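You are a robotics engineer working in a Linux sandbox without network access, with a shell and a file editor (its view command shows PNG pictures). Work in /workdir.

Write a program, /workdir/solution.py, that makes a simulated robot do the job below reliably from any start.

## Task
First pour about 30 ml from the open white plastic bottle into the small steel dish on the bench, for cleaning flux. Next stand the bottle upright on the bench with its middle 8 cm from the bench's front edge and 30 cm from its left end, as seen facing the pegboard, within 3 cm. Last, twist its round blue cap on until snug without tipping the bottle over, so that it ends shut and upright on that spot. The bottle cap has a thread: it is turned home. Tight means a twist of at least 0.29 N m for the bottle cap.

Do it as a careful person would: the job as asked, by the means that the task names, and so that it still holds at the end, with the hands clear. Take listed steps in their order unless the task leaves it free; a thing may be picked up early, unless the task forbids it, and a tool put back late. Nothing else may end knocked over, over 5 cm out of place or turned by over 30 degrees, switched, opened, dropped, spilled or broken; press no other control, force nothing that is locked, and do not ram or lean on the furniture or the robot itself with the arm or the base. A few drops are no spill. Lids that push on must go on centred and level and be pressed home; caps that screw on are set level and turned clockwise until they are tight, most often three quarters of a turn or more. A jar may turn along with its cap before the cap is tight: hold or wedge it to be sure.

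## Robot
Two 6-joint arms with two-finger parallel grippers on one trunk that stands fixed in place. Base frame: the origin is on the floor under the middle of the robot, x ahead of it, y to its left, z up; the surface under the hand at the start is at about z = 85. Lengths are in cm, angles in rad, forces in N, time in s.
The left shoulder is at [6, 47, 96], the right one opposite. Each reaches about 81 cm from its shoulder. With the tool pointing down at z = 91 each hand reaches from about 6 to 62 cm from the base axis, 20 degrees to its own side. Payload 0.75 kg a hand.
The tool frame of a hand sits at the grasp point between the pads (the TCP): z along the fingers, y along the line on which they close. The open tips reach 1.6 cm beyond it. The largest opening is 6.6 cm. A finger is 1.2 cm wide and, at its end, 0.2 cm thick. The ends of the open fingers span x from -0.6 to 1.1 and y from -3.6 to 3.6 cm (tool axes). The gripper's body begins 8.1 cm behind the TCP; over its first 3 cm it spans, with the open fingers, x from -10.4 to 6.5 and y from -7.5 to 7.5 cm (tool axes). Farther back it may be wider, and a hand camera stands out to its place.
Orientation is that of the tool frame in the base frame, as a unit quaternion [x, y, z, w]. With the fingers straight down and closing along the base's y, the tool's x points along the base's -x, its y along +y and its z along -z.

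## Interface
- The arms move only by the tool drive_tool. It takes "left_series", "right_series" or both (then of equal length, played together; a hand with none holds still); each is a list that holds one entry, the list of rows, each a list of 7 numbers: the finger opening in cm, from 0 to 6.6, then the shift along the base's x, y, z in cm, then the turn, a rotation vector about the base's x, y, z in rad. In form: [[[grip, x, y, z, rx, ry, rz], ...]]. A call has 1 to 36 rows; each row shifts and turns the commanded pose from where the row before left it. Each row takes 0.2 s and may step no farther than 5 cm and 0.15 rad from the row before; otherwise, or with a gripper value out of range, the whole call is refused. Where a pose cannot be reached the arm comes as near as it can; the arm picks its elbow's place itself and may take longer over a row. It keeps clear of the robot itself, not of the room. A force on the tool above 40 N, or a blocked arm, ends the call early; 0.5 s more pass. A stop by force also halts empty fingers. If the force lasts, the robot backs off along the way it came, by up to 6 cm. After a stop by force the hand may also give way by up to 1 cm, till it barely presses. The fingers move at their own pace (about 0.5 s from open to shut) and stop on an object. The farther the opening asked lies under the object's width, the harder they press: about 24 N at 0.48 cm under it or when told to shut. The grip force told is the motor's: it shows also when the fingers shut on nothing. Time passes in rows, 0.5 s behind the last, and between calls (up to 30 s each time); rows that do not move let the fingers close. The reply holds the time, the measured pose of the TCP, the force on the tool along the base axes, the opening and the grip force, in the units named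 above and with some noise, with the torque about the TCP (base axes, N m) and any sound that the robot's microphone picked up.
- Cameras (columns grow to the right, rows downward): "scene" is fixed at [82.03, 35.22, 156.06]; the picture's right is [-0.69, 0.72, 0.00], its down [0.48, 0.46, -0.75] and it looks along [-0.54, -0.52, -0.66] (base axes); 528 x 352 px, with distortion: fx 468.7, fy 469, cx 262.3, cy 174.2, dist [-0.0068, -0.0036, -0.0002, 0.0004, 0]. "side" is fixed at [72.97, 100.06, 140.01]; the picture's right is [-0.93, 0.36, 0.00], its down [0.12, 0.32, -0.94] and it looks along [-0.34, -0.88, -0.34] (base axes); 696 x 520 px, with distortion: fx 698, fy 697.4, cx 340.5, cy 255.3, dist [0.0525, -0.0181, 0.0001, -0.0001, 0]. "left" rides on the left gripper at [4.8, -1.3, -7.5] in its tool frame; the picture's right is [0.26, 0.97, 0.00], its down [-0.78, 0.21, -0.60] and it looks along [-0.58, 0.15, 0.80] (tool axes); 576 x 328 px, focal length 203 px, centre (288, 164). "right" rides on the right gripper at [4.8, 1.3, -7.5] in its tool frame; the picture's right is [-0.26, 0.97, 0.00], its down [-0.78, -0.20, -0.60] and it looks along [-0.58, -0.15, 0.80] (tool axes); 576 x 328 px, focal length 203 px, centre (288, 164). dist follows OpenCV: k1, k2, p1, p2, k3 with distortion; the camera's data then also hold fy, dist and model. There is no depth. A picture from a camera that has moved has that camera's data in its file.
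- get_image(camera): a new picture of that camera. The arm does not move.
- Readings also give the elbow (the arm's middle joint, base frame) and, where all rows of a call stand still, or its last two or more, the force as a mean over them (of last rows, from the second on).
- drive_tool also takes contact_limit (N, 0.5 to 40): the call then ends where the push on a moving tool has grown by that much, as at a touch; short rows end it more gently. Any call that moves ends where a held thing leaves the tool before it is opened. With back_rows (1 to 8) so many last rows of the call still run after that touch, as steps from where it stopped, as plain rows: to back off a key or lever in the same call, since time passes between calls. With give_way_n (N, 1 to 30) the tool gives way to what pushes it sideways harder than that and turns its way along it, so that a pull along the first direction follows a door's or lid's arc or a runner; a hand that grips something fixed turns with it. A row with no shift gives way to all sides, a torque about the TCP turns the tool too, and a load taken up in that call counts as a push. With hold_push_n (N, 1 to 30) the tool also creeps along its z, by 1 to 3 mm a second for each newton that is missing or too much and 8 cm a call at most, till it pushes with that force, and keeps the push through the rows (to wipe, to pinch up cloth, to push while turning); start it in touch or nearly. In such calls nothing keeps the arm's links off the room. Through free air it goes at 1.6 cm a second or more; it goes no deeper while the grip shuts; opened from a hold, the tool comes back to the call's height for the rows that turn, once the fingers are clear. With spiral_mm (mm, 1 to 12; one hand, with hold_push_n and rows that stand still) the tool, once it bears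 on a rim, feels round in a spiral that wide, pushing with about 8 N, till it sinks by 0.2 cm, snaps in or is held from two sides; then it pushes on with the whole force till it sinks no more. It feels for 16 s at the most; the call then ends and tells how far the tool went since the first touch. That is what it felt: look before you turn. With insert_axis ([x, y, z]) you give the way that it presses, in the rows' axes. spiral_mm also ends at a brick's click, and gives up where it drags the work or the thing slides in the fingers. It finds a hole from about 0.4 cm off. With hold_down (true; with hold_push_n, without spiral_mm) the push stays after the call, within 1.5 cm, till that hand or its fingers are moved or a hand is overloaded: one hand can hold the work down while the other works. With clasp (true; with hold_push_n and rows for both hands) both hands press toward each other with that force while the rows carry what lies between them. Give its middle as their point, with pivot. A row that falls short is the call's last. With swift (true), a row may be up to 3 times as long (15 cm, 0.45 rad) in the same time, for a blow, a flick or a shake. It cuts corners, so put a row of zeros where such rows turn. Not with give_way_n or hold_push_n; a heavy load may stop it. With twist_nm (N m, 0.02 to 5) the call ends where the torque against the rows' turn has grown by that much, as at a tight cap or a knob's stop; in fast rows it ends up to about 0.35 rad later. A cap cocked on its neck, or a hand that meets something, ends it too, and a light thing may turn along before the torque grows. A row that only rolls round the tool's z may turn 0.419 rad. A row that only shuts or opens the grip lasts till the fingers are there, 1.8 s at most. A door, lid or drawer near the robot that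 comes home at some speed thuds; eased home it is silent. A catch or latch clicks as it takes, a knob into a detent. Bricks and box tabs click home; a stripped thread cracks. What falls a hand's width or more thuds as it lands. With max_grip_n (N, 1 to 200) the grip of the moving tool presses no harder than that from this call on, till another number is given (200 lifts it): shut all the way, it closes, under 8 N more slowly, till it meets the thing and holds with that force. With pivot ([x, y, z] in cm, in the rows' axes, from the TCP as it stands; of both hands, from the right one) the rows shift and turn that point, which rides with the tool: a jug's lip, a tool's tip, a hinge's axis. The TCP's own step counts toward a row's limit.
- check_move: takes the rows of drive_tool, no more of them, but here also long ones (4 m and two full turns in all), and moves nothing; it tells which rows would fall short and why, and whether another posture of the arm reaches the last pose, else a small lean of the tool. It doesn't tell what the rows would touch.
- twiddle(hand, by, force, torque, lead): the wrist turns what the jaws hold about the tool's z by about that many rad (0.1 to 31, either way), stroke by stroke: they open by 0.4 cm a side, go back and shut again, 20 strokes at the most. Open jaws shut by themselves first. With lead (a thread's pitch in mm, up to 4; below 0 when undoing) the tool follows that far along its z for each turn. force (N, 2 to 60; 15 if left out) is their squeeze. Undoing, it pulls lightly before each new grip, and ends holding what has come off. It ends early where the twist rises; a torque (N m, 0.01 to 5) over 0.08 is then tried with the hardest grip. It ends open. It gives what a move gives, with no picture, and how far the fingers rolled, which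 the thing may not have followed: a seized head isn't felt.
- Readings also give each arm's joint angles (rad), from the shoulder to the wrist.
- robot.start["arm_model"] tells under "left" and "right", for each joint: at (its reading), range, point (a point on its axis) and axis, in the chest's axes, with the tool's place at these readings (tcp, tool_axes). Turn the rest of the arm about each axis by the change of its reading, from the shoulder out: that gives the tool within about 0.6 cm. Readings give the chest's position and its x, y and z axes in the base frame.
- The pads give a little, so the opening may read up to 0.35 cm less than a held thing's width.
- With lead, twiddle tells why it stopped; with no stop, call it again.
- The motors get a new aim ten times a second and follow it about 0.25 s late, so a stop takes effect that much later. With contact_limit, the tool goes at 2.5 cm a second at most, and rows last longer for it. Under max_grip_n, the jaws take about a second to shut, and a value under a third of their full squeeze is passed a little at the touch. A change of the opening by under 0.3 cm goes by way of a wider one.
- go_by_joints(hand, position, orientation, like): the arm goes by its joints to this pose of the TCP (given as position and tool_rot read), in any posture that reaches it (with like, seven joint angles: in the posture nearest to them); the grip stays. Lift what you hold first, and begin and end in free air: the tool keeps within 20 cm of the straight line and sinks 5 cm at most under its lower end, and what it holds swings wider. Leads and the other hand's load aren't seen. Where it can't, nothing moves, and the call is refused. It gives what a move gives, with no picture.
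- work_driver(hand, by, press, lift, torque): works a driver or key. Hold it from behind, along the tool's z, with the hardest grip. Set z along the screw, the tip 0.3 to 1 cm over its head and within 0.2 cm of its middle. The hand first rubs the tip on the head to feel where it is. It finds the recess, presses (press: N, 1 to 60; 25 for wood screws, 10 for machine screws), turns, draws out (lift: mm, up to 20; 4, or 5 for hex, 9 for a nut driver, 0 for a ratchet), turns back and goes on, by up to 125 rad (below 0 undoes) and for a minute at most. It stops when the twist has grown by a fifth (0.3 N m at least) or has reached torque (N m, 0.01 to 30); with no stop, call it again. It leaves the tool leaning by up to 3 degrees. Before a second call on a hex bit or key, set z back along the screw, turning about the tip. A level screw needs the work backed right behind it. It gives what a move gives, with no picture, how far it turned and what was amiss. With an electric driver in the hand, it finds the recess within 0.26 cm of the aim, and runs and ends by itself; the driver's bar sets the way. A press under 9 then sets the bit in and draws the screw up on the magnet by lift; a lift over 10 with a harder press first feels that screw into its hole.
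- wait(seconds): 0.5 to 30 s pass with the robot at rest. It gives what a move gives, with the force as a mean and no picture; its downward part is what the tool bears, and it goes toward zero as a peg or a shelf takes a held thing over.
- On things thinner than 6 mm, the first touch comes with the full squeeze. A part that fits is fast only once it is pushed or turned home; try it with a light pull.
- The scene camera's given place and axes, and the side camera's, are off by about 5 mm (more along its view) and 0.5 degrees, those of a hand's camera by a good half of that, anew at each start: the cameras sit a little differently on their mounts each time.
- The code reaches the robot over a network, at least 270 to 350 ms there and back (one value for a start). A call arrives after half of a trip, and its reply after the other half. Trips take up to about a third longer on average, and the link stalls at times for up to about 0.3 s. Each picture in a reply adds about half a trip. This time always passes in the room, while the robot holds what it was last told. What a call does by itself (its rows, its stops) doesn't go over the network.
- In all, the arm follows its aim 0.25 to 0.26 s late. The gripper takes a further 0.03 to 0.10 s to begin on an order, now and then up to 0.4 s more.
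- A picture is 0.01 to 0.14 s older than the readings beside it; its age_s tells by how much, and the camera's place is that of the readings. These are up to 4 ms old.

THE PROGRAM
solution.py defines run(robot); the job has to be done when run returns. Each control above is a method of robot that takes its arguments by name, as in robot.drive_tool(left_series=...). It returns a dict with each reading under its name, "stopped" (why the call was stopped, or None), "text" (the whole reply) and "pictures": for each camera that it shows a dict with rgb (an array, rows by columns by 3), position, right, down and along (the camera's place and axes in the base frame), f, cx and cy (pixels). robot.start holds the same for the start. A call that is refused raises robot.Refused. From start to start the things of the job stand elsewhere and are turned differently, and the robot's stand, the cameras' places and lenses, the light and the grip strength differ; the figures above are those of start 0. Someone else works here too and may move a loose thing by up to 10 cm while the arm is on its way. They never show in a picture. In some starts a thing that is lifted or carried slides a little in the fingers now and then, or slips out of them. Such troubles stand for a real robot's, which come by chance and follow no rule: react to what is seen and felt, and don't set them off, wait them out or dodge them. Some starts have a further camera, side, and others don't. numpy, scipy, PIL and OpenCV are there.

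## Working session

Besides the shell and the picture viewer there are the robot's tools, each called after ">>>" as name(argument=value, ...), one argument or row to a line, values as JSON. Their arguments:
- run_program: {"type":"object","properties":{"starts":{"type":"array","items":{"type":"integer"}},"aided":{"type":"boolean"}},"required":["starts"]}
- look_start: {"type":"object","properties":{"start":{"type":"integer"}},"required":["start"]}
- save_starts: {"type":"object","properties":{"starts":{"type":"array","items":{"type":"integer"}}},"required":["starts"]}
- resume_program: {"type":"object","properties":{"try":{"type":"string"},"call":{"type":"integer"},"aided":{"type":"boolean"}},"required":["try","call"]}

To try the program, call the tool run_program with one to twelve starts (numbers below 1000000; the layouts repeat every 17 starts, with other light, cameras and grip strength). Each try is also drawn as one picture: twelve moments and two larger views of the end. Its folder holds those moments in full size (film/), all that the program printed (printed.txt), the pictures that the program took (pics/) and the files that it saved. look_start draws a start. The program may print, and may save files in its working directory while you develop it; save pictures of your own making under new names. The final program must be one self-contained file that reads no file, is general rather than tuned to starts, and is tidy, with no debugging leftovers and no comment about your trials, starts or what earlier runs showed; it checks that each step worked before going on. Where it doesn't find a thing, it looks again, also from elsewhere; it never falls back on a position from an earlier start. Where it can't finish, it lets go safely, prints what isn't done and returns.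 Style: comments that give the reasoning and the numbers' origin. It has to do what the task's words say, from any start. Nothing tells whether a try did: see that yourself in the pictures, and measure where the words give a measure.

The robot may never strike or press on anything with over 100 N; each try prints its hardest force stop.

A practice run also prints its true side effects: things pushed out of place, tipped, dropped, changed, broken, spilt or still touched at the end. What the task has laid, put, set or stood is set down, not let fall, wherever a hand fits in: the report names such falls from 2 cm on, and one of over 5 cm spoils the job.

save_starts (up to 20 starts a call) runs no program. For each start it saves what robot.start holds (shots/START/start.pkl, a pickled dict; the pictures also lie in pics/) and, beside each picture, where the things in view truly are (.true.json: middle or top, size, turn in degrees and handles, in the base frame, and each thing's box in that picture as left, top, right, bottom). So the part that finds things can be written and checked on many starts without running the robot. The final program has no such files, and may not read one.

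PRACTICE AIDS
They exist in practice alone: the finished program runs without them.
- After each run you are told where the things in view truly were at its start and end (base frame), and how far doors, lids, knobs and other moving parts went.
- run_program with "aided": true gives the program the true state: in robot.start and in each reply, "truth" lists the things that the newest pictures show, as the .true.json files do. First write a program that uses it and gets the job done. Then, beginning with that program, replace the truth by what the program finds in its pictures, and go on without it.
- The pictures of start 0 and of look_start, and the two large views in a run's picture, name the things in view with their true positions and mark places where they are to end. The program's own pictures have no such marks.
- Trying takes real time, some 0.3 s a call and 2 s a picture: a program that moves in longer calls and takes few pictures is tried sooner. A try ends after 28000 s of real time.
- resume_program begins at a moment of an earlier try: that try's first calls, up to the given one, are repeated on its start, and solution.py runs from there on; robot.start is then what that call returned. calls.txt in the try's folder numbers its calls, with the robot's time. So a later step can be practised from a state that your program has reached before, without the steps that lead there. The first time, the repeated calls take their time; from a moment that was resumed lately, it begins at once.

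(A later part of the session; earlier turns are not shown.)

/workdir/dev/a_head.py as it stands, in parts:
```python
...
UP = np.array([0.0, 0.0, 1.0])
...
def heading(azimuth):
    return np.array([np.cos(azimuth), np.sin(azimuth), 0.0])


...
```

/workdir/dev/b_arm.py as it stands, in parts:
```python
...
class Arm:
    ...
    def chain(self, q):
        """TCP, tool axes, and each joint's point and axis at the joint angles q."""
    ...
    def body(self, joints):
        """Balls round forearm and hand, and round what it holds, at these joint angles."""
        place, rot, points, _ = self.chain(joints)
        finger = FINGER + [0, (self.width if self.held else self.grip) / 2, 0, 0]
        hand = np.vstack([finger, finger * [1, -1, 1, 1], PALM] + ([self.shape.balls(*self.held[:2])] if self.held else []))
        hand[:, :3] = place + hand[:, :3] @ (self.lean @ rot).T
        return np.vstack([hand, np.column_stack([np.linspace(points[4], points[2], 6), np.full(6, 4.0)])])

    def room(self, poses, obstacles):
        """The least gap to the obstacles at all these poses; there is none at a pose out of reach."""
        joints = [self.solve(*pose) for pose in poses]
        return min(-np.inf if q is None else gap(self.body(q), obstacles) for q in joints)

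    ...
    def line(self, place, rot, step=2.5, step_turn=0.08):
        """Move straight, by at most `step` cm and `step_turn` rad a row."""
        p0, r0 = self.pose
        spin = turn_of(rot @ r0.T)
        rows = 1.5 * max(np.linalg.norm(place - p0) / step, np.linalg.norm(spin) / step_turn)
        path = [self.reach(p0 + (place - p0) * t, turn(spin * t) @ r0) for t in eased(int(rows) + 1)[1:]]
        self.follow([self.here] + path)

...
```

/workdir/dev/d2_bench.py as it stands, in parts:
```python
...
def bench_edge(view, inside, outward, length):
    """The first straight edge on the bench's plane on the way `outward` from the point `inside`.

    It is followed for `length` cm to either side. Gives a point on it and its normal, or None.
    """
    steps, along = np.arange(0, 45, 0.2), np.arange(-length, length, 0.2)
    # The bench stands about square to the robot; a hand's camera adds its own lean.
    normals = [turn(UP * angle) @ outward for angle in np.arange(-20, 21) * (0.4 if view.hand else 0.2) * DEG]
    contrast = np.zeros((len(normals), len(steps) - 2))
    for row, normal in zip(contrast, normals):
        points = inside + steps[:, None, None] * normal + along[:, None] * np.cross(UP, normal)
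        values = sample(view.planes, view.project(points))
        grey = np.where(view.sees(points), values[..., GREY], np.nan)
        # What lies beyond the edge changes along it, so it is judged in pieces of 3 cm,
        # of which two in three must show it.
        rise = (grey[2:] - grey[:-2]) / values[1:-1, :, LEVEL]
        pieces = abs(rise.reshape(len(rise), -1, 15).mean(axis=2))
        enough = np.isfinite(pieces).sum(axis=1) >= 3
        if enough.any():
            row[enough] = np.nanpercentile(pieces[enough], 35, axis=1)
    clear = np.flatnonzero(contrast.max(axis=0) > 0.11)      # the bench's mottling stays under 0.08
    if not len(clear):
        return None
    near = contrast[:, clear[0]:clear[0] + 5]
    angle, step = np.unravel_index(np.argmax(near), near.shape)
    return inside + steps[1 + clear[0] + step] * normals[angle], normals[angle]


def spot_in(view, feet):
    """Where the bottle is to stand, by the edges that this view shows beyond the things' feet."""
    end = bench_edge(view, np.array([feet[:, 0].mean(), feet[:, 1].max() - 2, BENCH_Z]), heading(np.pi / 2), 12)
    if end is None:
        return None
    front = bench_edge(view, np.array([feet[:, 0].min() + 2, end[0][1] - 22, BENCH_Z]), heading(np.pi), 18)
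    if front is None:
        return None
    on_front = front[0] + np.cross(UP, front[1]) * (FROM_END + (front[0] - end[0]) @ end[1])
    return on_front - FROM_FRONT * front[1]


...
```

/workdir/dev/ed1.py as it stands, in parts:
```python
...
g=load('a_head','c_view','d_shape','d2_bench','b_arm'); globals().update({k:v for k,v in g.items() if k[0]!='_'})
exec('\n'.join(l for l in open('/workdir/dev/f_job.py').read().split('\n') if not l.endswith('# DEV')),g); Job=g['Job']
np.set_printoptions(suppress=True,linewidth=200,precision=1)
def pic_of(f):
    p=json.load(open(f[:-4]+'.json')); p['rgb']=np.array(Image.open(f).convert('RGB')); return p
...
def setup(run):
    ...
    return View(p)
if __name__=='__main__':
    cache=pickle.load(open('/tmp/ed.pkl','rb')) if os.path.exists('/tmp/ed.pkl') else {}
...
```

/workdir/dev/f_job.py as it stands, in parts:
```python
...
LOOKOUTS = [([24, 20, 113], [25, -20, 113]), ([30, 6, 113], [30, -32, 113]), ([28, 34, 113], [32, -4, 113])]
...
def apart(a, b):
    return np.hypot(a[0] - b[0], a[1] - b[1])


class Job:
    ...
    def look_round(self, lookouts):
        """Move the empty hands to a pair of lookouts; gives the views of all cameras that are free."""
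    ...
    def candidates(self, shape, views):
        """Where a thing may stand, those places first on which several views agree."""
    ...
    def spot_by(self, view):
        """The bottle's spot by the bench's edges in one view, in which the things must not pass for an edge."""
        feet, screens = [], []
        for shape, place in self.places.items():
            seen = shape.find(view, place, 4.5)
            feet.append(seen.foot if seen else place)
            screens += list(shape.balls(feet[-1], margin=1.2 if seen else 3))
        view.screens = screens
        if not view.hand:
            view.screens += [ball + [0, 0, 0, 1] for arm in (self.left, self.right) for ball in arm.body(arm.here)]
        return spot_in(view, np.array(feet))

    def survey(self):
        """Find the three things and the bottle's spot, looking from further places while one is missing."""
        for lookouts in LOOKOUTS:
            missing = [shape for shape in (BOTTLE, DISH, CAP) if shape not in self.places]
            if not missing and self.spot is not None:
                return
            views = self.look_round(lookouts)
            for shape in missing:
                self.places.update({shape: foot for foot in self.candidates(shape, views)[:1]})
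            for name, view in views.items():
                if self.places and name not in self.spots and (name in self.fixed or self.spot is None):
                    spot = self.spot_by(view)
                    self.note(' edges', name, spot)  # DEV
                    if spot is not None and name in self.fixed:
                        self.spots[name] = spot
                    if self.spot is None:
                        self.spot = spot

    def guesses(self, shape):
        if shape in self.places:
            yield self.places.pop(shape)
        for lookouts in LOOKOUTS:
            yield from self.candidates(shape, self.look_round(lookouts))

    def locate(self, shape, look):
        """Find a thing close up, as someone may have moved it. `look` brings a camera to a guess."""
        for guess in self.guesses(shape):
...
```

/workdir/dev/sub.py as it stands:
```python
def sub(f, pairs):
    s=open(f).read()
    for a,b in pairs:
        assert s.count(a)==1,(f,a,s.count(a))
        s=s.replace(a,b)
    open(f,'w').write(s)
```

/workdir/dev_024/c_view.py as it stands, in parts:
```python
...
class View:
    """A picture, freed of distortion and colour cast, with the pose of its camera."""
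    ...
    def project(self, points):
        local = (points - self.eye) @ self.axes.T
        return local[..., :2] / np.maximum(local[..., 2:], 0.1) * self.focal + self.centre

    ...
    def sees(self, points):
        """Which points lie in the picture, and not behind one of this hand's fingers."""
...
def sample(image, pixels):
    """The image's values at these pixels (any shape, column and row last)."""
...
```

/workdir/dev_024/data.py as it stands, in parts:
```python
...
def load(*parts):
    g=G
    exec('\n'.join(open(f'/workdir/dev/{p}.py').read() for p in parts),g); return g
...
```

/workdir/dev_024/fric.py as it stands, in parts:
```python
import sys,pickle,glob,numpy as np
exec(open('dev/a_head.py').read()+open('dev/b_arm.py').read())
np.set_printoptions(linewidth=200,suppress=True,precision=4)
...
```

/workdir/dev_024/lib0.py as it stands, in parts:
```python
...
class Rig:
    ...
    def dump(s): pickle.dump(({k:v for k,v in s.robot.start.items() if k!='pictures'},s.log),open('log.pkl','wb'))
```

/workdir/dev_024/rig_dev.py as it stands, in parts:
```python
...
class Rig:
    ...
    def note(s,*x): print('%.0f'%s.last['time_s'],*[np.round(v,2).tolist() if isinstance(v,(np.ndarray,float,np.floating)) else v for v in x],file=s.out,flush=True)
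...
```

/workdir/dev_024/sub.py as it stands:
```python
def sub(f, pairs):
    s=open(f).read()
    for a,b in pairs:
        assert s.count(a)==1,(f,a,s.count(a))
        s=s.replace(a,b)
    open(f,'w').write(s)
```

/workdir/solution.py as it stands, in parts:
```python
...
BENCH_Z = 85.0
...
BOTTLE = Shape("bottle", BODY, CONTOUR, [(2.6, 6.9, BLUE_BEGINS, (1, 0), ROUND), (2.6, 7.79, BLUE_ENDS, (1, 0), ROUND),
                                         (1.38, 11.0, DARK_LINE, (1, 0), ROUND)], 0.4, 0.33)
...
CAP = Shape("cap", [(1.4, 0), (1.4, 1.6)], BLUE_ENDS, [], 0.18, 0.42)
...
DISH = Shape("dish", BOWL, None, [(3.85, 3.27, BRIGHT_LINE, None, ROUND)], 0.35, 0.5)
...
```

```bash
cd /workdir && cat > dev/ed2.py <<'E'
import sys; sys.path.insert(0,'/workdir/dev')
from ed1 import *
cache=pickle.load(open('/tmp/ed.pkl','rb')); seen=set(); res={}
for run,c in cache.items():
    s=int(run.split('start')[1])
    if s in seen: continue
    seen.add(s); row=[]; res[s]={}
    for cam in('scene','side','left','right'):
        if cam not in c['views']: row.append(' '*13); continue
        e=c['views'][cam]; v=View(pic_of(e['f']),e['hand']); v.screens=e['screens']
        sp=spot_in(v,e['feet'])
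        row.append('      -      ' if sp is None else '%5.1f %5.1f%s'%(*(sp-c['goal'])[:2],' *' if np.linalg.norm(sp-c['goal'])>4 else '  '))
        if sp is not None: res[s][cam]=(sp-c['goal'])[:2]
    if len(sys.argv)>1: print(s,'%2d'%(s%17),' | '.join(row))
for cam in('scene','side','left','right'):
    E=np.array([np.linalg.norm(r[cam]) for r in res.values() if cam in r]); print(cam,len(E),'of',len(res),'wrong',[(s,r[cam]) for s,r in res.items() if cam in r and np.linalg.norm(r[cam])>5],'max ok',E[E<5].max())
pickle.dump(res,open('/tmp/edres.pkl','wb'))
E
time python3 dev/ed2.py v
```

```text
101 16       -       |  -0.3  -0.1   |  -0.1   0.6   |       -      
102  0  -1.1  -0.1   |       -       |  -0.5   2.0   |       -      
103  1   1.2  -0.3   |   0.5   0.2   |   1.0  -1.5   |       -      
104  2   0.7  -0.3   |   0.0  -0.1   |  -2.7  -0.4   |       -      
105  3  -0.6  -0.7   |  -0.6  -0.5   |  -1.1  -0.1   |       -      
106  4   0.2  -1.8   |  -0.2  -0.6   |  -0.9   0.0   |       -      
107  5  -0.5   0.6   |   1.5   0.9   |  -1.8  -0.8   |       -      
108  6   0.2  -1.5   |   0.0  -0.6   |   0.9   0.3   |       -      
109  7   1.0  -2.0   |   0.6  -0.5   |  -1.8  -2.2   |       -      
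110  8   0.8   1.4   |  -0.2  -0.7   |   0.3   0.0   |       -      
111  9   1.4  -0.4   |  -0.5  -1.2   |  -0.6   0.9   |       -      
112 10   0.5   1.0   |   0.5   1.1   |  -0.1  -1.0   |       -      
204  0  -1.1  -0.7   |  -0.7   0.9   |  -2.2   0.8   |       -      
205  1   0.4   0.2   |   0.2  -0.7   |  -0.1  -1.6   |       -      
207  3   0.7   0.4   |   0.2   1.1   |  -1.1   0.3   |       -      
210  6   0.8  -1.0   |  -0.1   0.1   |   4.8   1.6 * |       -      
212  8  -0.7  -0.9   |       -       |   0.7   0.3   |       -      
213  9  -1.4  -0.6   |       -       |  -0.0   1.3   |       -      
215 11  -1.0   0.7   |   0.1  -0.2   |  -0.1  -0.2   |       -      
216 12  -0.0  -0.2   |   0.1  -0.4   |  -0.3  -0.4   |       -      
217 13   0.4   0.3   |   0.1  -0.3   |   1.1   0.6   |       -      
218 14   0.7   0.1   |   0.3   0.1   |  -0.1   0.5   |       -      
219 15  -0.6   0.6   |   0.2   0.1   |  -0.4  -1.4   |       -      
220 16   1.0  -0.2   |   0.8  -0.1   |  -0.1   0.7   |       -      
221  0  -0.1  -1.0   |  -0.6   1.4   |   0.0   1.8   |       -      
222  1  -0.5   0.1   |   0.4   0.9   |  -1.1  -1.8   |       -      
223  2   0.9   0.7   |   0.4  -0.3   |  -2.9  -0.4   |       -      
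224  3   0.8  -0.7   |  -0.0   0.2   |  -1.2  -0.2   |       -      
225  4  -0.4  -1.4   |   0.2  -0.3   |  -0.4  -0.0   |       -      
226  5  -0.5  -0.6   |  -0.1   0.2   |  -1.9  -1.1   |       -      
227  6   0.9   0.6   |  -0.3  -0.6   |   0.7   0.4   |       -      
228  7   0.1  -1.3   |   0.8  -0.6   |  -1.3  -2.8   |       -      
229  8   0.4   1.0   |  -1.7   0.2   |   0.3   0.1   |       -      
230  9  -0.3  -0.3   |  -0.6  -0.7   |  -0.6   0.8   |       -      
300 11   1.3   0.2   |  -0.1   0.1   |  -0.2  -0.2   |       -      
301 12   0.9   0.6   |  -0.6  -1.0   |  -0.5  -0.2   |       -      
302 13   0.8  -0.2   |   0.1   0.5   |   1.2   0.2   |       -      
303 14  -0.1   0.4   |   0.6  -0.4   |  -0.6   0.7   |       -      
304 15   0.1  -0.7   |       -       |   0.4  -1.2   |       -      
305 16   0.3   0.4   |   0.2  -0.5   |  -0.6   0.3   |       -      
306  0   1.5  -0.8   |  -0.4   0.3   |   0.2   2.1   |       -      
307  1  -0.9   0.1   |   0.4   1.1   |   1.8  -1.1   |       -      
308  2   0.6  -1.0   |   0.0  -0.1   |  -3.4  -0.5   |       -      
309  3   0.4  -1.6   |  -0.2  -0.0   |  -1.3   0.0   |       -      
310  4   1.9   1.4   |   0.1   0.2   |  -0.3  -0.1   |       -      
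311  5  -0.7   0.0   |   0.5  -2.0   |  -1.9  -0.6   |       -      
320 14  -0.2   0.4   |  -0.3  -0.1   |  -0.2   0.8   |       -      
322 16   1.1  -1.1   |       -       |  -0.1   0.2   |       -      
336 13  -1.4  -0.3   |   0.2   0.5   |   1.3   0.2   |       -      
337 14   0.5   0.2   |  -1.1   1.0   |   0.0   0.5   |       -      
400  9  -0.3   0.9   |  -1.1   1.4   |  -1.0   0.3   |       -      
401 10   0.2  -0.1   |  -0.3  -1.1   |   0.3  -0.9   |       -      
402 11  -0.5  -0.4   |   0.1  -0.5   |  -0.4   0.1   |       -      
403 12  -0.6  -0.1   |   0.6   0.5   |  -0.5  -0.4   |       -      
404 13   0.2   0.1   |   0.3  -0.3   |   1.3   0.4   |       -      
405 14   0.8   0.0   |  -0.8  -1.7   |  -0.6   0.8   |       -      
406 15   0.8  -1.1   |  -0.3  26.1 * |   0.1  -1.6   |       -      
407 16   0.8   0.0   |   1.2  -0.1   |  -0.4   0.4   |       -      
408  0   0.4   0.7   |   0.1   0.6   |  -2.0   0.7   |       -      
409  1   0.6   0.2   |       -       |   0.0  -1.4   |       -      
410  2   0.1   0.3   |   1.3   0.4   |  -3.5  -0.6   |       -      
411  3       -       |   0.1  -0.9   |  -1.2   0.4   |       -      
412  4  -0.9   0.5   |  -0.9   0.4   |  -0.9   0.3   |       -      
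413  5  -0.2  -0.0   |  -0.5   0.1   |  -2.2  -0.4   |       -      
414  6  -0.6   0.2   |  -0.6   8.3 * |   1.2   0.5   |       -      
415  7  -0.6   0.4   |  -1.8  -1.1   |  -2.3  -2.5   |       -      
416  8  -0.0   1.6   |  -0.5  -0.7   |   0.3   0.1   |       -      
417  9  -0.2   0.8   |       -       |  -1.1   0.2   |       -      
418 10   0.1   0.8   |  -0.2   0.8   |  -0.0  -1.0   |       -      
419 11   0.6  -0.9   |   0.7  -0.5   |  -0.1  -0.0   |       -      
420 12   0.2  -0.5   |   0.3  -0.1   |  -0.7  -0.6   |       -      
421 13   0.1  -0.5   |   0.6   0.0   |   1.4   0.4   |       -      
422 14   1.7  -2.3   |  -0.2  -0.7   |  -0.6   0.1   |       -      
423 15  -1.1   1.3   |  -0.6   0.5   |   0.5  -1.5   |       -      
341  1  -2.5  -1.1   |  -0.8  -0.8   |   1.1  -1.5   |       -      
343  3  -0.4  -0.4   |       -       |  -0.9   0.0   |       -      
345  5   0.7   0.9   |       -       |  -1.0  -0.7   |       -      
348  8  -0.0  -0.4   |  -0.8  -0.8   |   0.3   0.6   |       -      
351 11   0.8  -0.7   |       -       |  -0.4  -0.2   |       -      
500  7   0.3   0.5   |  -1.0  -0.4   |  -2.0  -2.8   |       -      
501  8  -0.7  17.7 * |  -0.6   0.6   |   0.1   0.4   |       -      
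502  9   0.6   0.5   |  -0.7   1.4   |  -0.5   1.0   |       -      
503 10  -0.5  -1.3   |  -0.1  -1.7   |   0.3  -0.7   |       -      
504 11   0.2   1.2   |   0.3  -0.1   |  -0.0  -0.4   |       -      
505 12   0.5   0.9   |  -0.1   0.2   |  -0.5  -0.3   |       -      
506 13  -1.0   0.3   |   0.7   0.1   |   1.2   0.4   |       -      
507 14  -0.0   0.4   |  -0.6  -0.4   |   0.1   0.3   |       -      
508 15   0.7   0.2   |  -1.4  -0.2   |  -0.1  -1.2   |       -      
509 16  -0.1  -0.7   |   0.5  -0.4   |  -0.8   0.5   |       -      
510  0   0.6   1.0   |  -0.4   0.1   |  -2.2   0.9   |       -      
511  1  -0.7   0.1   |       -       |  -0.1  -1.3   |       -      
scene 89 of 91 wrong [(501, array([-0.7, 17.7]))] max ok 2.8937845868216057
side 80 of 91 wrong [(406, array([-0.3, 26.1])), (414, array([-0.6,  8.3]))] max ok 2.1411647818877193
left 91 of 91 wrong [(210, array([4.8, 1.6]))] max ok 3.5170193034717183Traceback (most recent call last):
  File "/workdir/dev/ed2.py", line 16, in <module>
    E=np.array([np.linalg.norm(r[cam]) for r in res.values() if cam in r]); print(cam,len(E),'of',len(res),'wrong',[(s,r[cam]) for s,r in res.items() if cam in r and np.linalg.norm(r[cam])>5],'max ok',E[E<5].max())
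                                                                                                                                                                                                         ~~~~~~~~~~^^
    return umr_maximum(a, axis, None, out, keepdims, initial, where)
ValueError: zero-size array to reduction operation maximum which has no identity

real	9m30.177s
user	9m29.071s
sys	0m1.410s
```

```bash
cd /workdir && cat > dev/ed3.py <<'E'
import sys; sys.path.insert(0,'/workdir/dev')
from ed1 import *
cache=pickle.load(open('/tmp/ed.pkl','rb')); ims=[]
for a in sys.argv[1:]:
    s,cam=a.split(':'); c=[c for r,c in cache.items() if r.endswith('start'+s)][0]; e=c['views'][cam]
    p=pic_of(e['f']); v=View(p,e['hand']); v.screens=e['screens']; feet=e['feet']
    im=np.ascontiguousarray(np.asarray(p['rgb'])[...,::-1]); inside=np.array([feet[:,0].mean(),feet[:,1].max()-2,85])
    pts=inside+np.array([[x,y,0] for x in np.arange(-12,12.1,1) for y in np.arange(0,45,1)])
    for q,ok in zip(v.project(pts),v.sees(pts)): cv2.circle(im,(int(q[0]),int(q[1])),0,(0,255,0) if ok else (0,0,255),-1)
    end=bench_edge(v,inside,heading(np.pi/2),12)
    if end:
        q=v.project(np.array([end[0]+np.cross(UP,end[1])*k for k in(-12,12)])).astype(int); cv2.line(im,tuple(q[0]),tuple(q[1]),(0,255,255),1)
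    print(a,inside,end and end[0],c['goal'][1]+30)
    P=v.project(pts); x0,y0=np.maximum(P.min(0)-30,0).astype(int); x1,y1=(P.max(0)+30).astype(int)
    im=im[y0:y1,x0:x1]; k=480/max(im.shape[:2]); im=cv2.resize(im,None,fx=k,fy=k,interpolation=cv2.INTER_CUBIC)
    ims.append(cv2.copyMakeBorder(im,0,482-im.shape[0],0,482-im.shape[1],0))
cv2.imwrite('/tmp/a.png',np.hstack(ims))
E
python3 dev/ed3.py 501:scene 406:side 414:side
```

```text
501:scene [30.4 12.9 85. ] [30.4 37.5 85. ] 20.0
406:side [30.6 16.  85. ] [32.  51.2 85. ] 25.0
414:side [32.8  3.6 85. ] [33.1 33.2 85. ] 25.0
```

View /tmp/a.png

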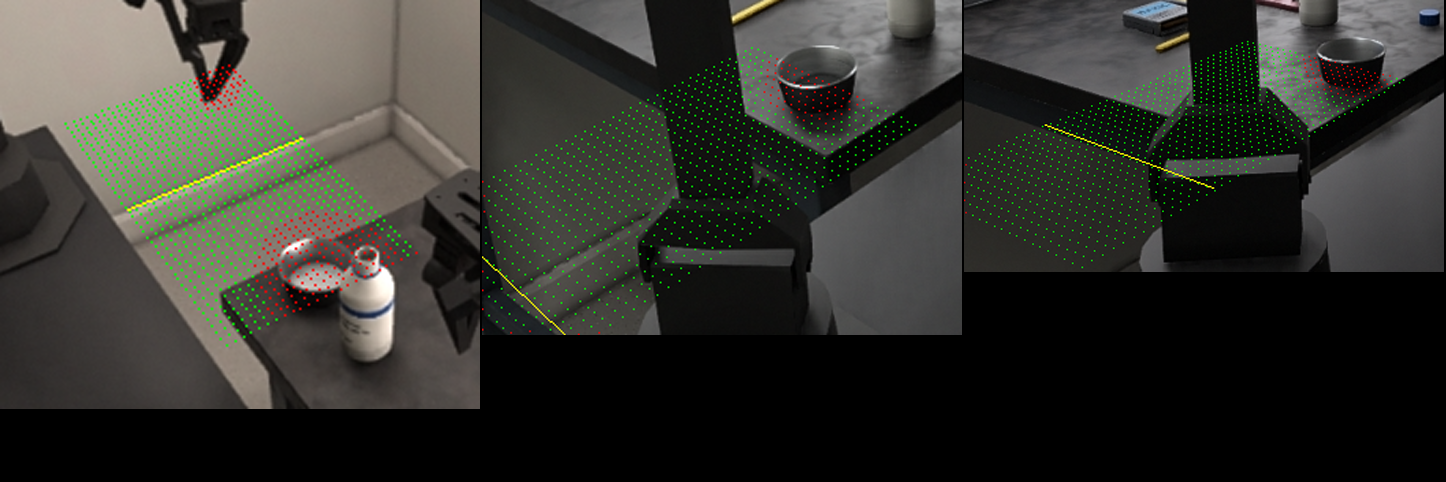

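```bash
cd /workdir && mkdir -p dev/bak042 && cp dev/{a_head,c_view,d_shape,d2_bench,b_arm,f_job}.py dev/bak042/ && cp solution.py dev/final_042.txt && python3 - <<'E'
import sys
sys.path.insert(0,'dev')
from sub import sub
sub('dev/d2_bench.py',[("""    end = bench_edge(view, np.array([feet[:, 0].mean(), feet[:, 1].max() - 2, BENCH_Z]), heading(np.pi / 2), 12)
""","""    # The end is followed well beyond the things, which may hide its front part.
    end = bench_edge(view, np.array([feet[:, 0].min() + 12, feet[:, 1].max() - 2, BENCH_Z]), heading(np.pi / 2), 16.5)
""")])
sub('dev/b_arm.py',[("""    def room(self, poses, obstacles):""","""    def silhouette(self):
        \"\"\"Generous balls round the whole arm as it stands, down to its base.\"\"\"
        upper = np.linspace(self.chain(self.here)[2][2], self.shoulder - 6 * UP, 8)
        return np.vstack([self.body(self.here), np.column_stack([upper, np.full(8, 4.5)])]) + [0, 0, 0, 1]

    def room(self, poses, obstacles):""")])
sub('dev/f_job.py',[("""            view.screens += [ball + [0, 0, 0, 1] for arm in (self.left, self.right) for ball in arm.body(arm.here)]
""","""            view.screens += [*self.left.silhouette(), *self.right.silhouette()]
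"""),
("""        \"\"\"Find the three things and the bottle's spot, looking from further places while one is missing.\"\"\"
        for lookouts in LOOKOUTS:
            missing = [shape for shape in (BOTTLE, DISH, CAP) if shape not in self.places]
            if not missing and self.spot is not None:
                return
            views = self.look_round(lookouts)
            for shape in missing:
                self.places.update({shape: foot for foot in self.candidates(shape, views)[:1]})
            for name, view in views.items():
                if self.places and name not in self.spots and (name in self.fixed or self.spot is None):
                    spot = self.spot_by(view)
                    self.note(' edges', name, spot)  # DEV
                    if spot is not None and name in self.fixed:
                        self.spots[name] = spot
                    if self.spot is None:
                        self.spot = spot
""","""        \"\"\"Find the three things and the bottle's spot, looking from further places while one is missing.\"\"\"
        sightings = []
        for lookouts in LOOKOUTS:
            missing = [shape for shape in (BOTTLE, DISH, CAP) if shape not in self.places]
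            if not missing and self.spots:
                return
            views = self.look_round(lookouts)
            for shape in missing:
                self.places.update({shape: foot for foot in self.candidates(shape, views)[:1]})
            if self.places and not self.spots:
                sightings += [(name, view.eye, spot) for name, view in views.items() if (spot := self.spot_by(view)) is not None]
                self.note(' edges', *[(name, spot) for name, _, spot in sightings])  # DEV
                self.agree_on_spot(sightings)

    def agree_on_spot(self, sightings):
        \"\"\"Believe the spot only where two cameras that stand apart see it within their errors (5 cm).

        If an edge is hidden, a line on the floor or the wall passes for it, but lies elsewhere from elsewhere.
        \"\"\"
        agreed = [(name, spot) for name, eye, spot in sightings
                  if any(apart(eye, other_eye) > 10 and apart(spot, other) < 5 for _, other_eye, other in sightings)]
        self.spots = {name: spot for name, spot in agreed if name in self.fixed}
        if agreed:
            self.spot = np.mean(list(self.spots.values()) or [spot for _, spot in agreed], axis=0)
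""")])
E
cat > dev/ed2.py <<'E'
import sys; sys.path.insert(0,'/workdir/dev')
from ed1 import *
cache=pickle.load(open('/tmp/ed.pkl','rb')); seen=set(); part=int(sys.argv[1])
for run,c in cache.items():
    s=int(run.split('start')[1])
    if s in seen: continue
    seen.add(s); row=[]
    if len(seen)%2!=part: continue
    job=setup(run)[0]
    for cam in('scene','side','left'):
        if cam not in c['views']: row.append(' '*13); continue
        e=c['views'][cam]; v=View(pic_of(e['f']),e['hand']); v.screens=e['screens']
        if not v.hand: v.screens=v.screens[:-2*len(job.left.body(job.left.here))]+[*job.left.silhouette(),*job.right.silhouette()]
        sp=spot_in(v,e['feet'])
        row.append('      -      ' if sp is None else '%5.1f %5.1f%s'%(*(sp-c['goal'])[:2],' *' if np.linalg.norm(sp-c['goal'])>3.6 else '  '))
    print(s,'%2d'%(s%17),' | '.join(row),flush=True)
E
export OMP_NUM_THREADS=1 OPENBLAS_NUM_THREADS=1
time (python3 dev/ed2.py 0 > /tmp/e0.txt & python3 dev/ed2.py 1 > /tmp/e1.txt; wait); sort -n /tmp/e0.txt /tmp/e1.txt | paste - -
```

```text
101 16  -0.2   6.1 * |  -0.3   0.1   |  -0.1   0.4  	102  0  -1.1   0.0   |       -       |   0.4   2.1  
103  1   1.2  -0.3   |   0.8   0.4   |   1.0  -1.4  	104  2   0.7  -0.2   |   0.0   0.0   |  -2.7  -0.4  
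105  3  -0.6  -1.0   |  -0.6  -0.4   |  -1.0   0.1  	106  4   0.2  -1.8   |  -0.2  -0.5   |  -0.9  -0.0  
107  5  -0.5   0.6   |   1.5   1.1   |  -1.8  -0.6  	108  6   0.2  -1.6   |   0.0  -0.6   |   0.9   0.3  
109  7   1.0  -2.2   |   0.6  -0.6   |  -1.8  -1.6  	110  8   0.8  -0.0   |  -0.2  -0.7   |   0.3   0.1  
111  9   1.4  -0.4   |  -0.4  -0.8   |  -0.7   0.4  	112 10   0.5   0.1   |   0.5   0.7   |  -0.1  -0.8  
204  0  -1.1  -0.7   |  -0.7   0.8   |  -2.2   1.1  	205  1   0.4   0.2   |   0.2  -0.6   |  -0.1  -0.9  
207  3   0.7   0.6   |   0.2   1.2   |  -1.1   0.4  	210  6   0.8  -1.0   |  -0.1   0.2   |   4.7   1.8 *
212  8  -0.7   0.9   |   0.2   1.0   |   0.7   0.2  	213  9  -1.5  -1.0   |   0.1  -3.4   |  -0.3   1.3  
215 11  -1.0   0.6   |   0.2  -0.2   |  -0.1  -0.4  	216 12  -0.0  -0.3   |   0.1  -0.3   |  -0.3  -0.0  
217 13   0.4   0.4   |   0.1  -0.3   |   1.1   0.0  	218 14   0.7  -0.1   |   0.3   0.3   |  -0.2   0.6  
219 15  -0.6   0.8   |   0.2   0.0   |  -0.4  -1.4  	220 16   1.0  -0.1   |   0.8  -0.0   |  -0.1   0.4  
221  0  -0.1  -1.0   |  -0.6   1.4   |   0.0   2.0  	222  1  -0.5  -0.1   |   0.4   1.0   |   0.1  -1.0  
223  2   0.9   0.6   |   0.4  -0.4   |  -2.9  -0.6  	224  3   0.8  -0.4   |  -0.0   0.3   |  -1.2  -0.0  
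225  4  -0.4  -1.3   |   0.2  -0.5   |  -0.4   0.4  	226  5  -0.5  -0.6   |  -0.1   0.2   |  -1.9  -0.6  
227  6   0.9   0.7   |  -0.3  -0.6   |   4.4   1.8 *	228  7   0.1  -1.4   |       -       |  -1.3  -2.8  
229  8   0.4   1.7   |       -       |   0.3  -0.1  	230  9  -0.3  -0.4   |  -0.5  -0.5   |  -0.6   1.1  
300 11   1.3   0.4   |  -0.1   0.1   |  -0.2   0.2  	301 12   0.9   0.7   |  -0.6  -0.9   |  -0.5  -0.2  
302 13   0.8  -0.1   |   0.1   0.4   |   1.2   0.1  	303 14  -0.1   0.4   |   0.6  -0.5   |  -0.6   0.8  
304 15   0.1  -0.7   |       -       |   0.4  -1.0  	305 16   0.3   0.5   |   0.2  -0.6   |  -0.6   0.1  
306  0   1.5  -0.4   |  -0.4   0.4   |   0.2   1.9  	307  1  -0.8  -0.2   |   0.4   1.2   |   1.7  -1.0  
308  2   0.4  -1.2   |   0.0  -0.1   |  -3.3  -0.4  	309  3   0.4  -1.2   |  -0.2   0.3   |  -1.3   0.3  
310  4   1.9   1.4   |   0.1   0.2   |  -0.3   0.3  	311  5  -0.7  -0.0   |   0.5  -1.8   |  -1.9  -0.5  
320 14  -0.2   0.4   |  -0.3  -0.0   |  -0.2   0.2  	322 16   1.1  -1.2   |   0.6  -0.4   |  -0.0   0.2  
336 13  -1.5  -0.3   |   0.2   0.5   |   1.4  -0.1  	337 14   0.5   0.2   |  -1.1   0.6   |   0.0   0.6  
341  1  -2.5  -1.1   |  -1.2  -1.5   |   1.1  -1.0  	343  3  -0.4  -0.5   |  -0.2  -2.0   |  -1.1  -0.2  
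345  5   0.7   1.5   |  -0.1  -1.1   |  -1.0  -0.7  	348  8  -0.0  -0.1   |  -0.8  -0.9   |   0.3   0.4  
351 11   0.8  -0.4   |   0.3   0.6   |  -0.4  -0.0  	400  9  -0.3   1.1   |  -1.1   1.1   |  -1.0   0.6  
401 10   0.2  -0.2   |  -0.3  -0.9   |   0.3  -0.9  	402 11  -0.5  -0.5   |   0.1  -0.4   |  -0.4  -0.1  
403 12  -0.6   0.0   |   0.6   0.4   |  -0.5   0.1  	404 13   0.2   0.1   |   0.3  -0.2   |   1.2  -0.2  
405 14   0.8  -0.1   |  -0.8  -0.1   |  -0.6   1.3  	406 15   0.7  -1.2   |  -0.2   3.8 * |   0.1  -1.6  
407 16   0.8   0.3   |   1.3   0.3   |  -0.3   0.4  	408  0   0.4   0.9   |   0.1   0.5   |  -2.0   0.9  
409  1   0.6   0.2   |       -       |   0.7  -0.9  	410  2   0.1   0.2   |   1.3   0.4   |  -3.5  -0.7  
411  3   0.1   0.3   |   0.1  -0.7   |  -1.2   0.3  	412  4  -0.9   0.6   |  -0.9   0.4   |  -0.9   0.4  
413  5  -0.2   0.1   |  -0.5   0.3   |  -2.2  -0.1  	414  6  -0.6   0.3   |  -0.6  -1.1   |   4.6   1.8 *
415  7  -0.7   0.4   |  -1.8  -0.8   |  -2.3  -2.1  	416  8  -0.0  -0.2   |  -0.5  -0.5   |   0.3   0.1  
417  9  -0.2   0.8   |  -0.3   1.2   |  -1.1   0.3  	418 10   0.1  -0.1   |  -0.2   0.9   |  -0.0  -1.2  
419 11   0.6  -1.5   |   0.7  -0.3   |  -0.1   0.1  	420 12   0.2   0.4   |   0.3  -0.1   |  -0.7  -0.4  
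421 13   0.1  -0.4   |   0.6  -0.0   |   1.4  -0.1  	422 14       -       |  -0.2  -0.6   |  -0.6   0.2  
423 15  -1.1   1.2   |  -0.6   0.8   |   0.5  -1.7  	500  7   0.3   0.4   |  -1.0  -0.4   |  -2.0  -2.6  
501  8  -0.7  17.6 * |  -0.5  -0.2   |  -3.3  29.8 *	502  9   0.6   0.8   |  -0.7   1.3   |  -0.7   0.5  
503 10  -0.5  -1.3   |  -0.0  -1.6   |   0.3  -0.5  	504 11   0.2   1.3   |   0.3  -0.2   |  -0.0  -0.6  
505 12   0.5   0.9   |  -0.1   0.3   |  -0.5  -0.0  	506 13  -1.0   0.4   |   0.6   7.5 * |   1.1   0.4  
507 14  -0.0   0.4   |  -0.6   0.1   |   0.1   0.6  	508 15   0.7   0.0   |  -1.4  -0.0   |  -0.1  -1.1  
509 16  -0.1  -0.7   |   0.5  -0.3   |  -0.8  -0.0  	510  0   0.6   1.1   |  -0.4   0.2   |  -2.2   0.7  
511  1  -0.7   0.9   |  -0.0  -0.7   |  -0.1  -1.2  	
real	5m18.384s
user	10m26.877s
sys	0m0.888s
```

```bash
cd /workdir && cat > dev/ed3.py <<'E'
import sys; sys.path.insert(0,'/workdir/dev')
from ed1 import *
cache=pickle.load(open('/tmp/ed.pkl','rb')); ims=[]
def get(s,cam):
    run,c=[(r,c) for r,c in cache.items() if r.endswith('start'+str(s))][0]; e=c['views'][cam]; job=setup(run)[0]
    p=pic_of(e['f']); v=View(p,e['hand']); v.screens=e['screens']
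    if not v.hand: v.screens=v.screens[:-2*len(job.left.body(job.left.here))]+[*job.left.silhouette(),*job.right.silhouette()]
    return v,e['feet'],c['goal']
if __name__=='__main__':
  for a in sys.argv[1:]:
    v,feet,goal=get(*a.split(':'))
    X,Y=np.meshgrid(np.arange(12,72,0.2),np.arange(60,-20,-0.2)); pts=np.dstack([X,Y,X*0+85])
    grey=np.clip(sample(v.planes,v.project(pts))[...,0]/255,0,1)**0.6*255; im=np.dstack([grey]*3); im[~v.sees(pts)]*=[.7,.7,1.3]; im=np.clip(im,0,255).astype(np.uint8)
    px=lambda p:(int((p[0]-12)*5),int((60-p[1])*5))
    inside=np.array([feet[:,0].min()+12,feet[:,1].max()-2,85]); end=bench_edge(v,inside,heading(np.pi/2),16.5)
    cv2.circle(im,px(inside),3,(0,255,0),-1); cv2.circle(im,px(goal+[-8,30,0]),3,(255,255,0),1)
    if end: cv2.line(im,*[px(end[0]+np.cross(UP,end[1])*k) for k in(-16.5,16.5)],(0,255,255),1)
    cv2.putText(im,a,(4,14),0,.5,(0,255,255),1); ims.append(im)
  while len(ims)%5: ims.append(ims[0]*0)
  cv2.imwrite('/tmp/a.png',np.vstack([np.hstack(ims[k:k+5]) for k in range(0,len(ims),5)]))
E
python3 dev/ed3.py 501:scene 501:left 101:scene 506:side 406:side 213:side 422:scene 414:left 229:scene 102:side
```

```text
(no output)
```

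View /tmp/a.png

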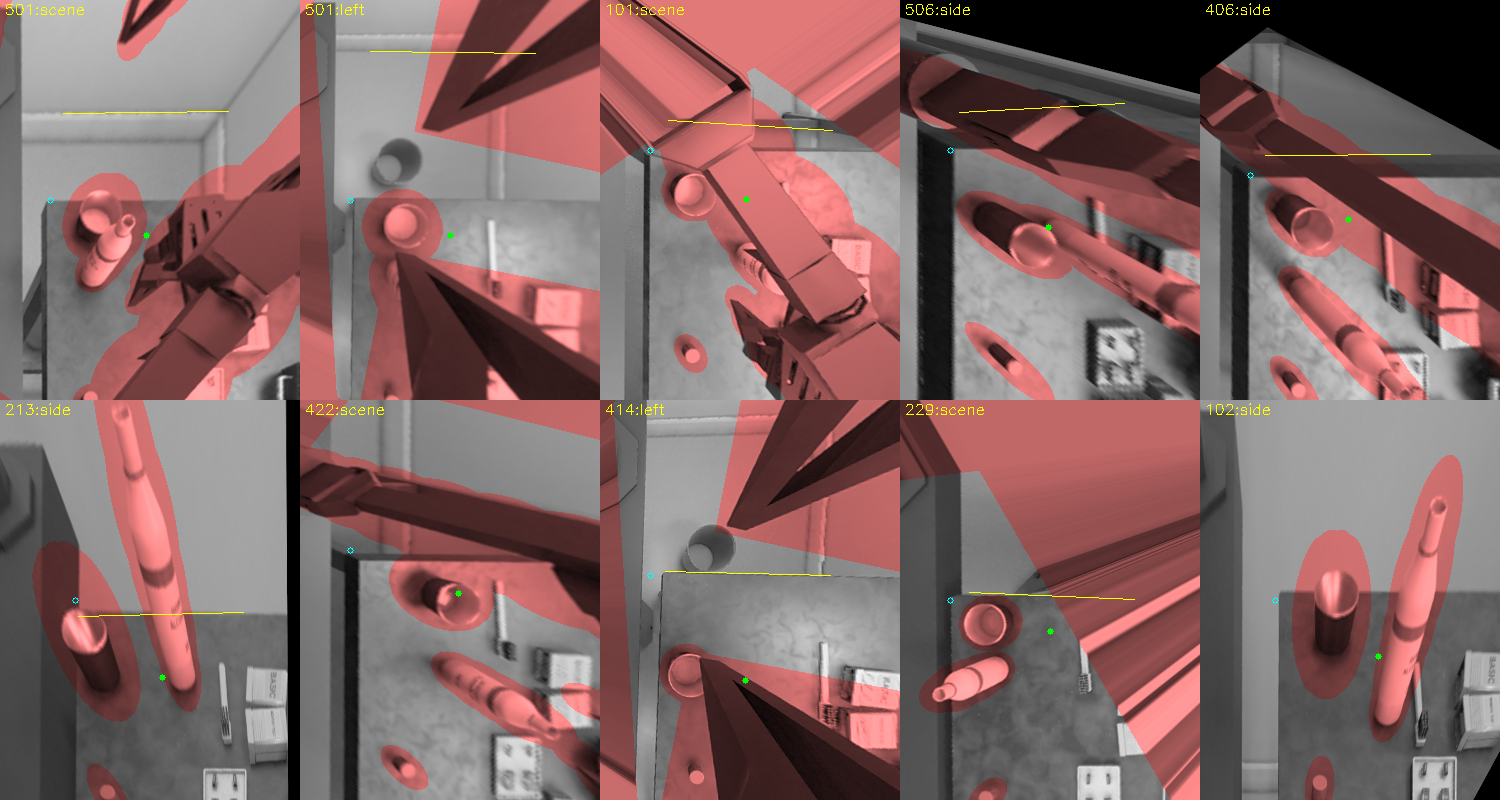

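```bash
cd /workdir && python3 - <<'E'
import sys
sys.path.insert(0,'dev')
from sub import sub
sub('dev/d2_bench.py',[("""    contrast = np.zeros((len(normals), len(steps) - 2))
""","""    contrast = np.full((len(normals), len(steps) - 2), -1.0)       # it stays so where too little is seen
"""),
("""    near = contrast[:, clear[0]:clear[0] + 5]
""","""    if np.any(np.median(contrast[:, :max(clear[0] - 5, 0)], axis=0) < 0):
        return None                # the true edge may lie in the hidden stretch
    near = contrast[:, clear[0]:clear[0] + 5]
""")])
sub('dev/f_job.py',[("within their errors (5 cm)","within their errors (7 cm in all)"),("apart(spot, other) < 5 for _, other_eye","apart(spot, other) < 7 for _, other_eye")])
E
cat > dev/ed4.py <<'E'
import sys; sys.path.insert(0,'/workdir/dev')
from ed3 import *
ims=[]
for a in sys.argv[1:]:
    v,feet,goal=get(*a.split(':'))
    X,Y=np.meshgrid(np.arange(12,72,0.2),np.arange(50,-30,-0.2)); pts=np.dstack([X,Y,X*0+85])
    grey=np.clip(sample(v.planes,v.project(pts))[...,0]/255,0,1)**0.6*255; im=np.dstack([grey]*3); im[~v.sees(pts)]*=[.7,.7,1.3]; im=np.clip(im,0,255).astype(np.uint8)
    px=lambda p:(int((p[0]-12)*5),int((50-p[1])*5))
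    real=G['bench_edge']
    def spy(view,inside,outward,length):
        r=real(view,inside,outward,length); cv2.circle(im,px(inside),3,(0,255,0),-1)
        if r: cv2.line(im,*[px(r[0]+np.cross(UP,r[1])*k) for k in(-length,length)],(0,255,255),1)
        return r
    G['bench_edge']=spy; sp=spot_in(v,feet); G['bench_edge']=real
    cv2.circle(im,px(goal+[-8,30,0]),3,(255,255,0),1)
    cv2.putText(im,a,(4,14),0,.5,(0,255,255),1); ims.append(im); print(a,None if sp is None else sp-goal)
while len(ims)%5: ims.append(ims[0]*0)
cv2.imwrite('/tmp/a.png',np.vstack([np.hstack(ims[k:k+5]) for k in range(0,len(ims),5)]))
E
python3 dev/ed4.py 501:scene 101:scene 506:side 406:side 414:left 210:left 108:left 422:scene 102:side 229:side
```

```text
501:scene None
101:scene None
506:side None
406:side None
414:left None
210:left None
108:left None
422:scene None
102:side None
229:side None
```

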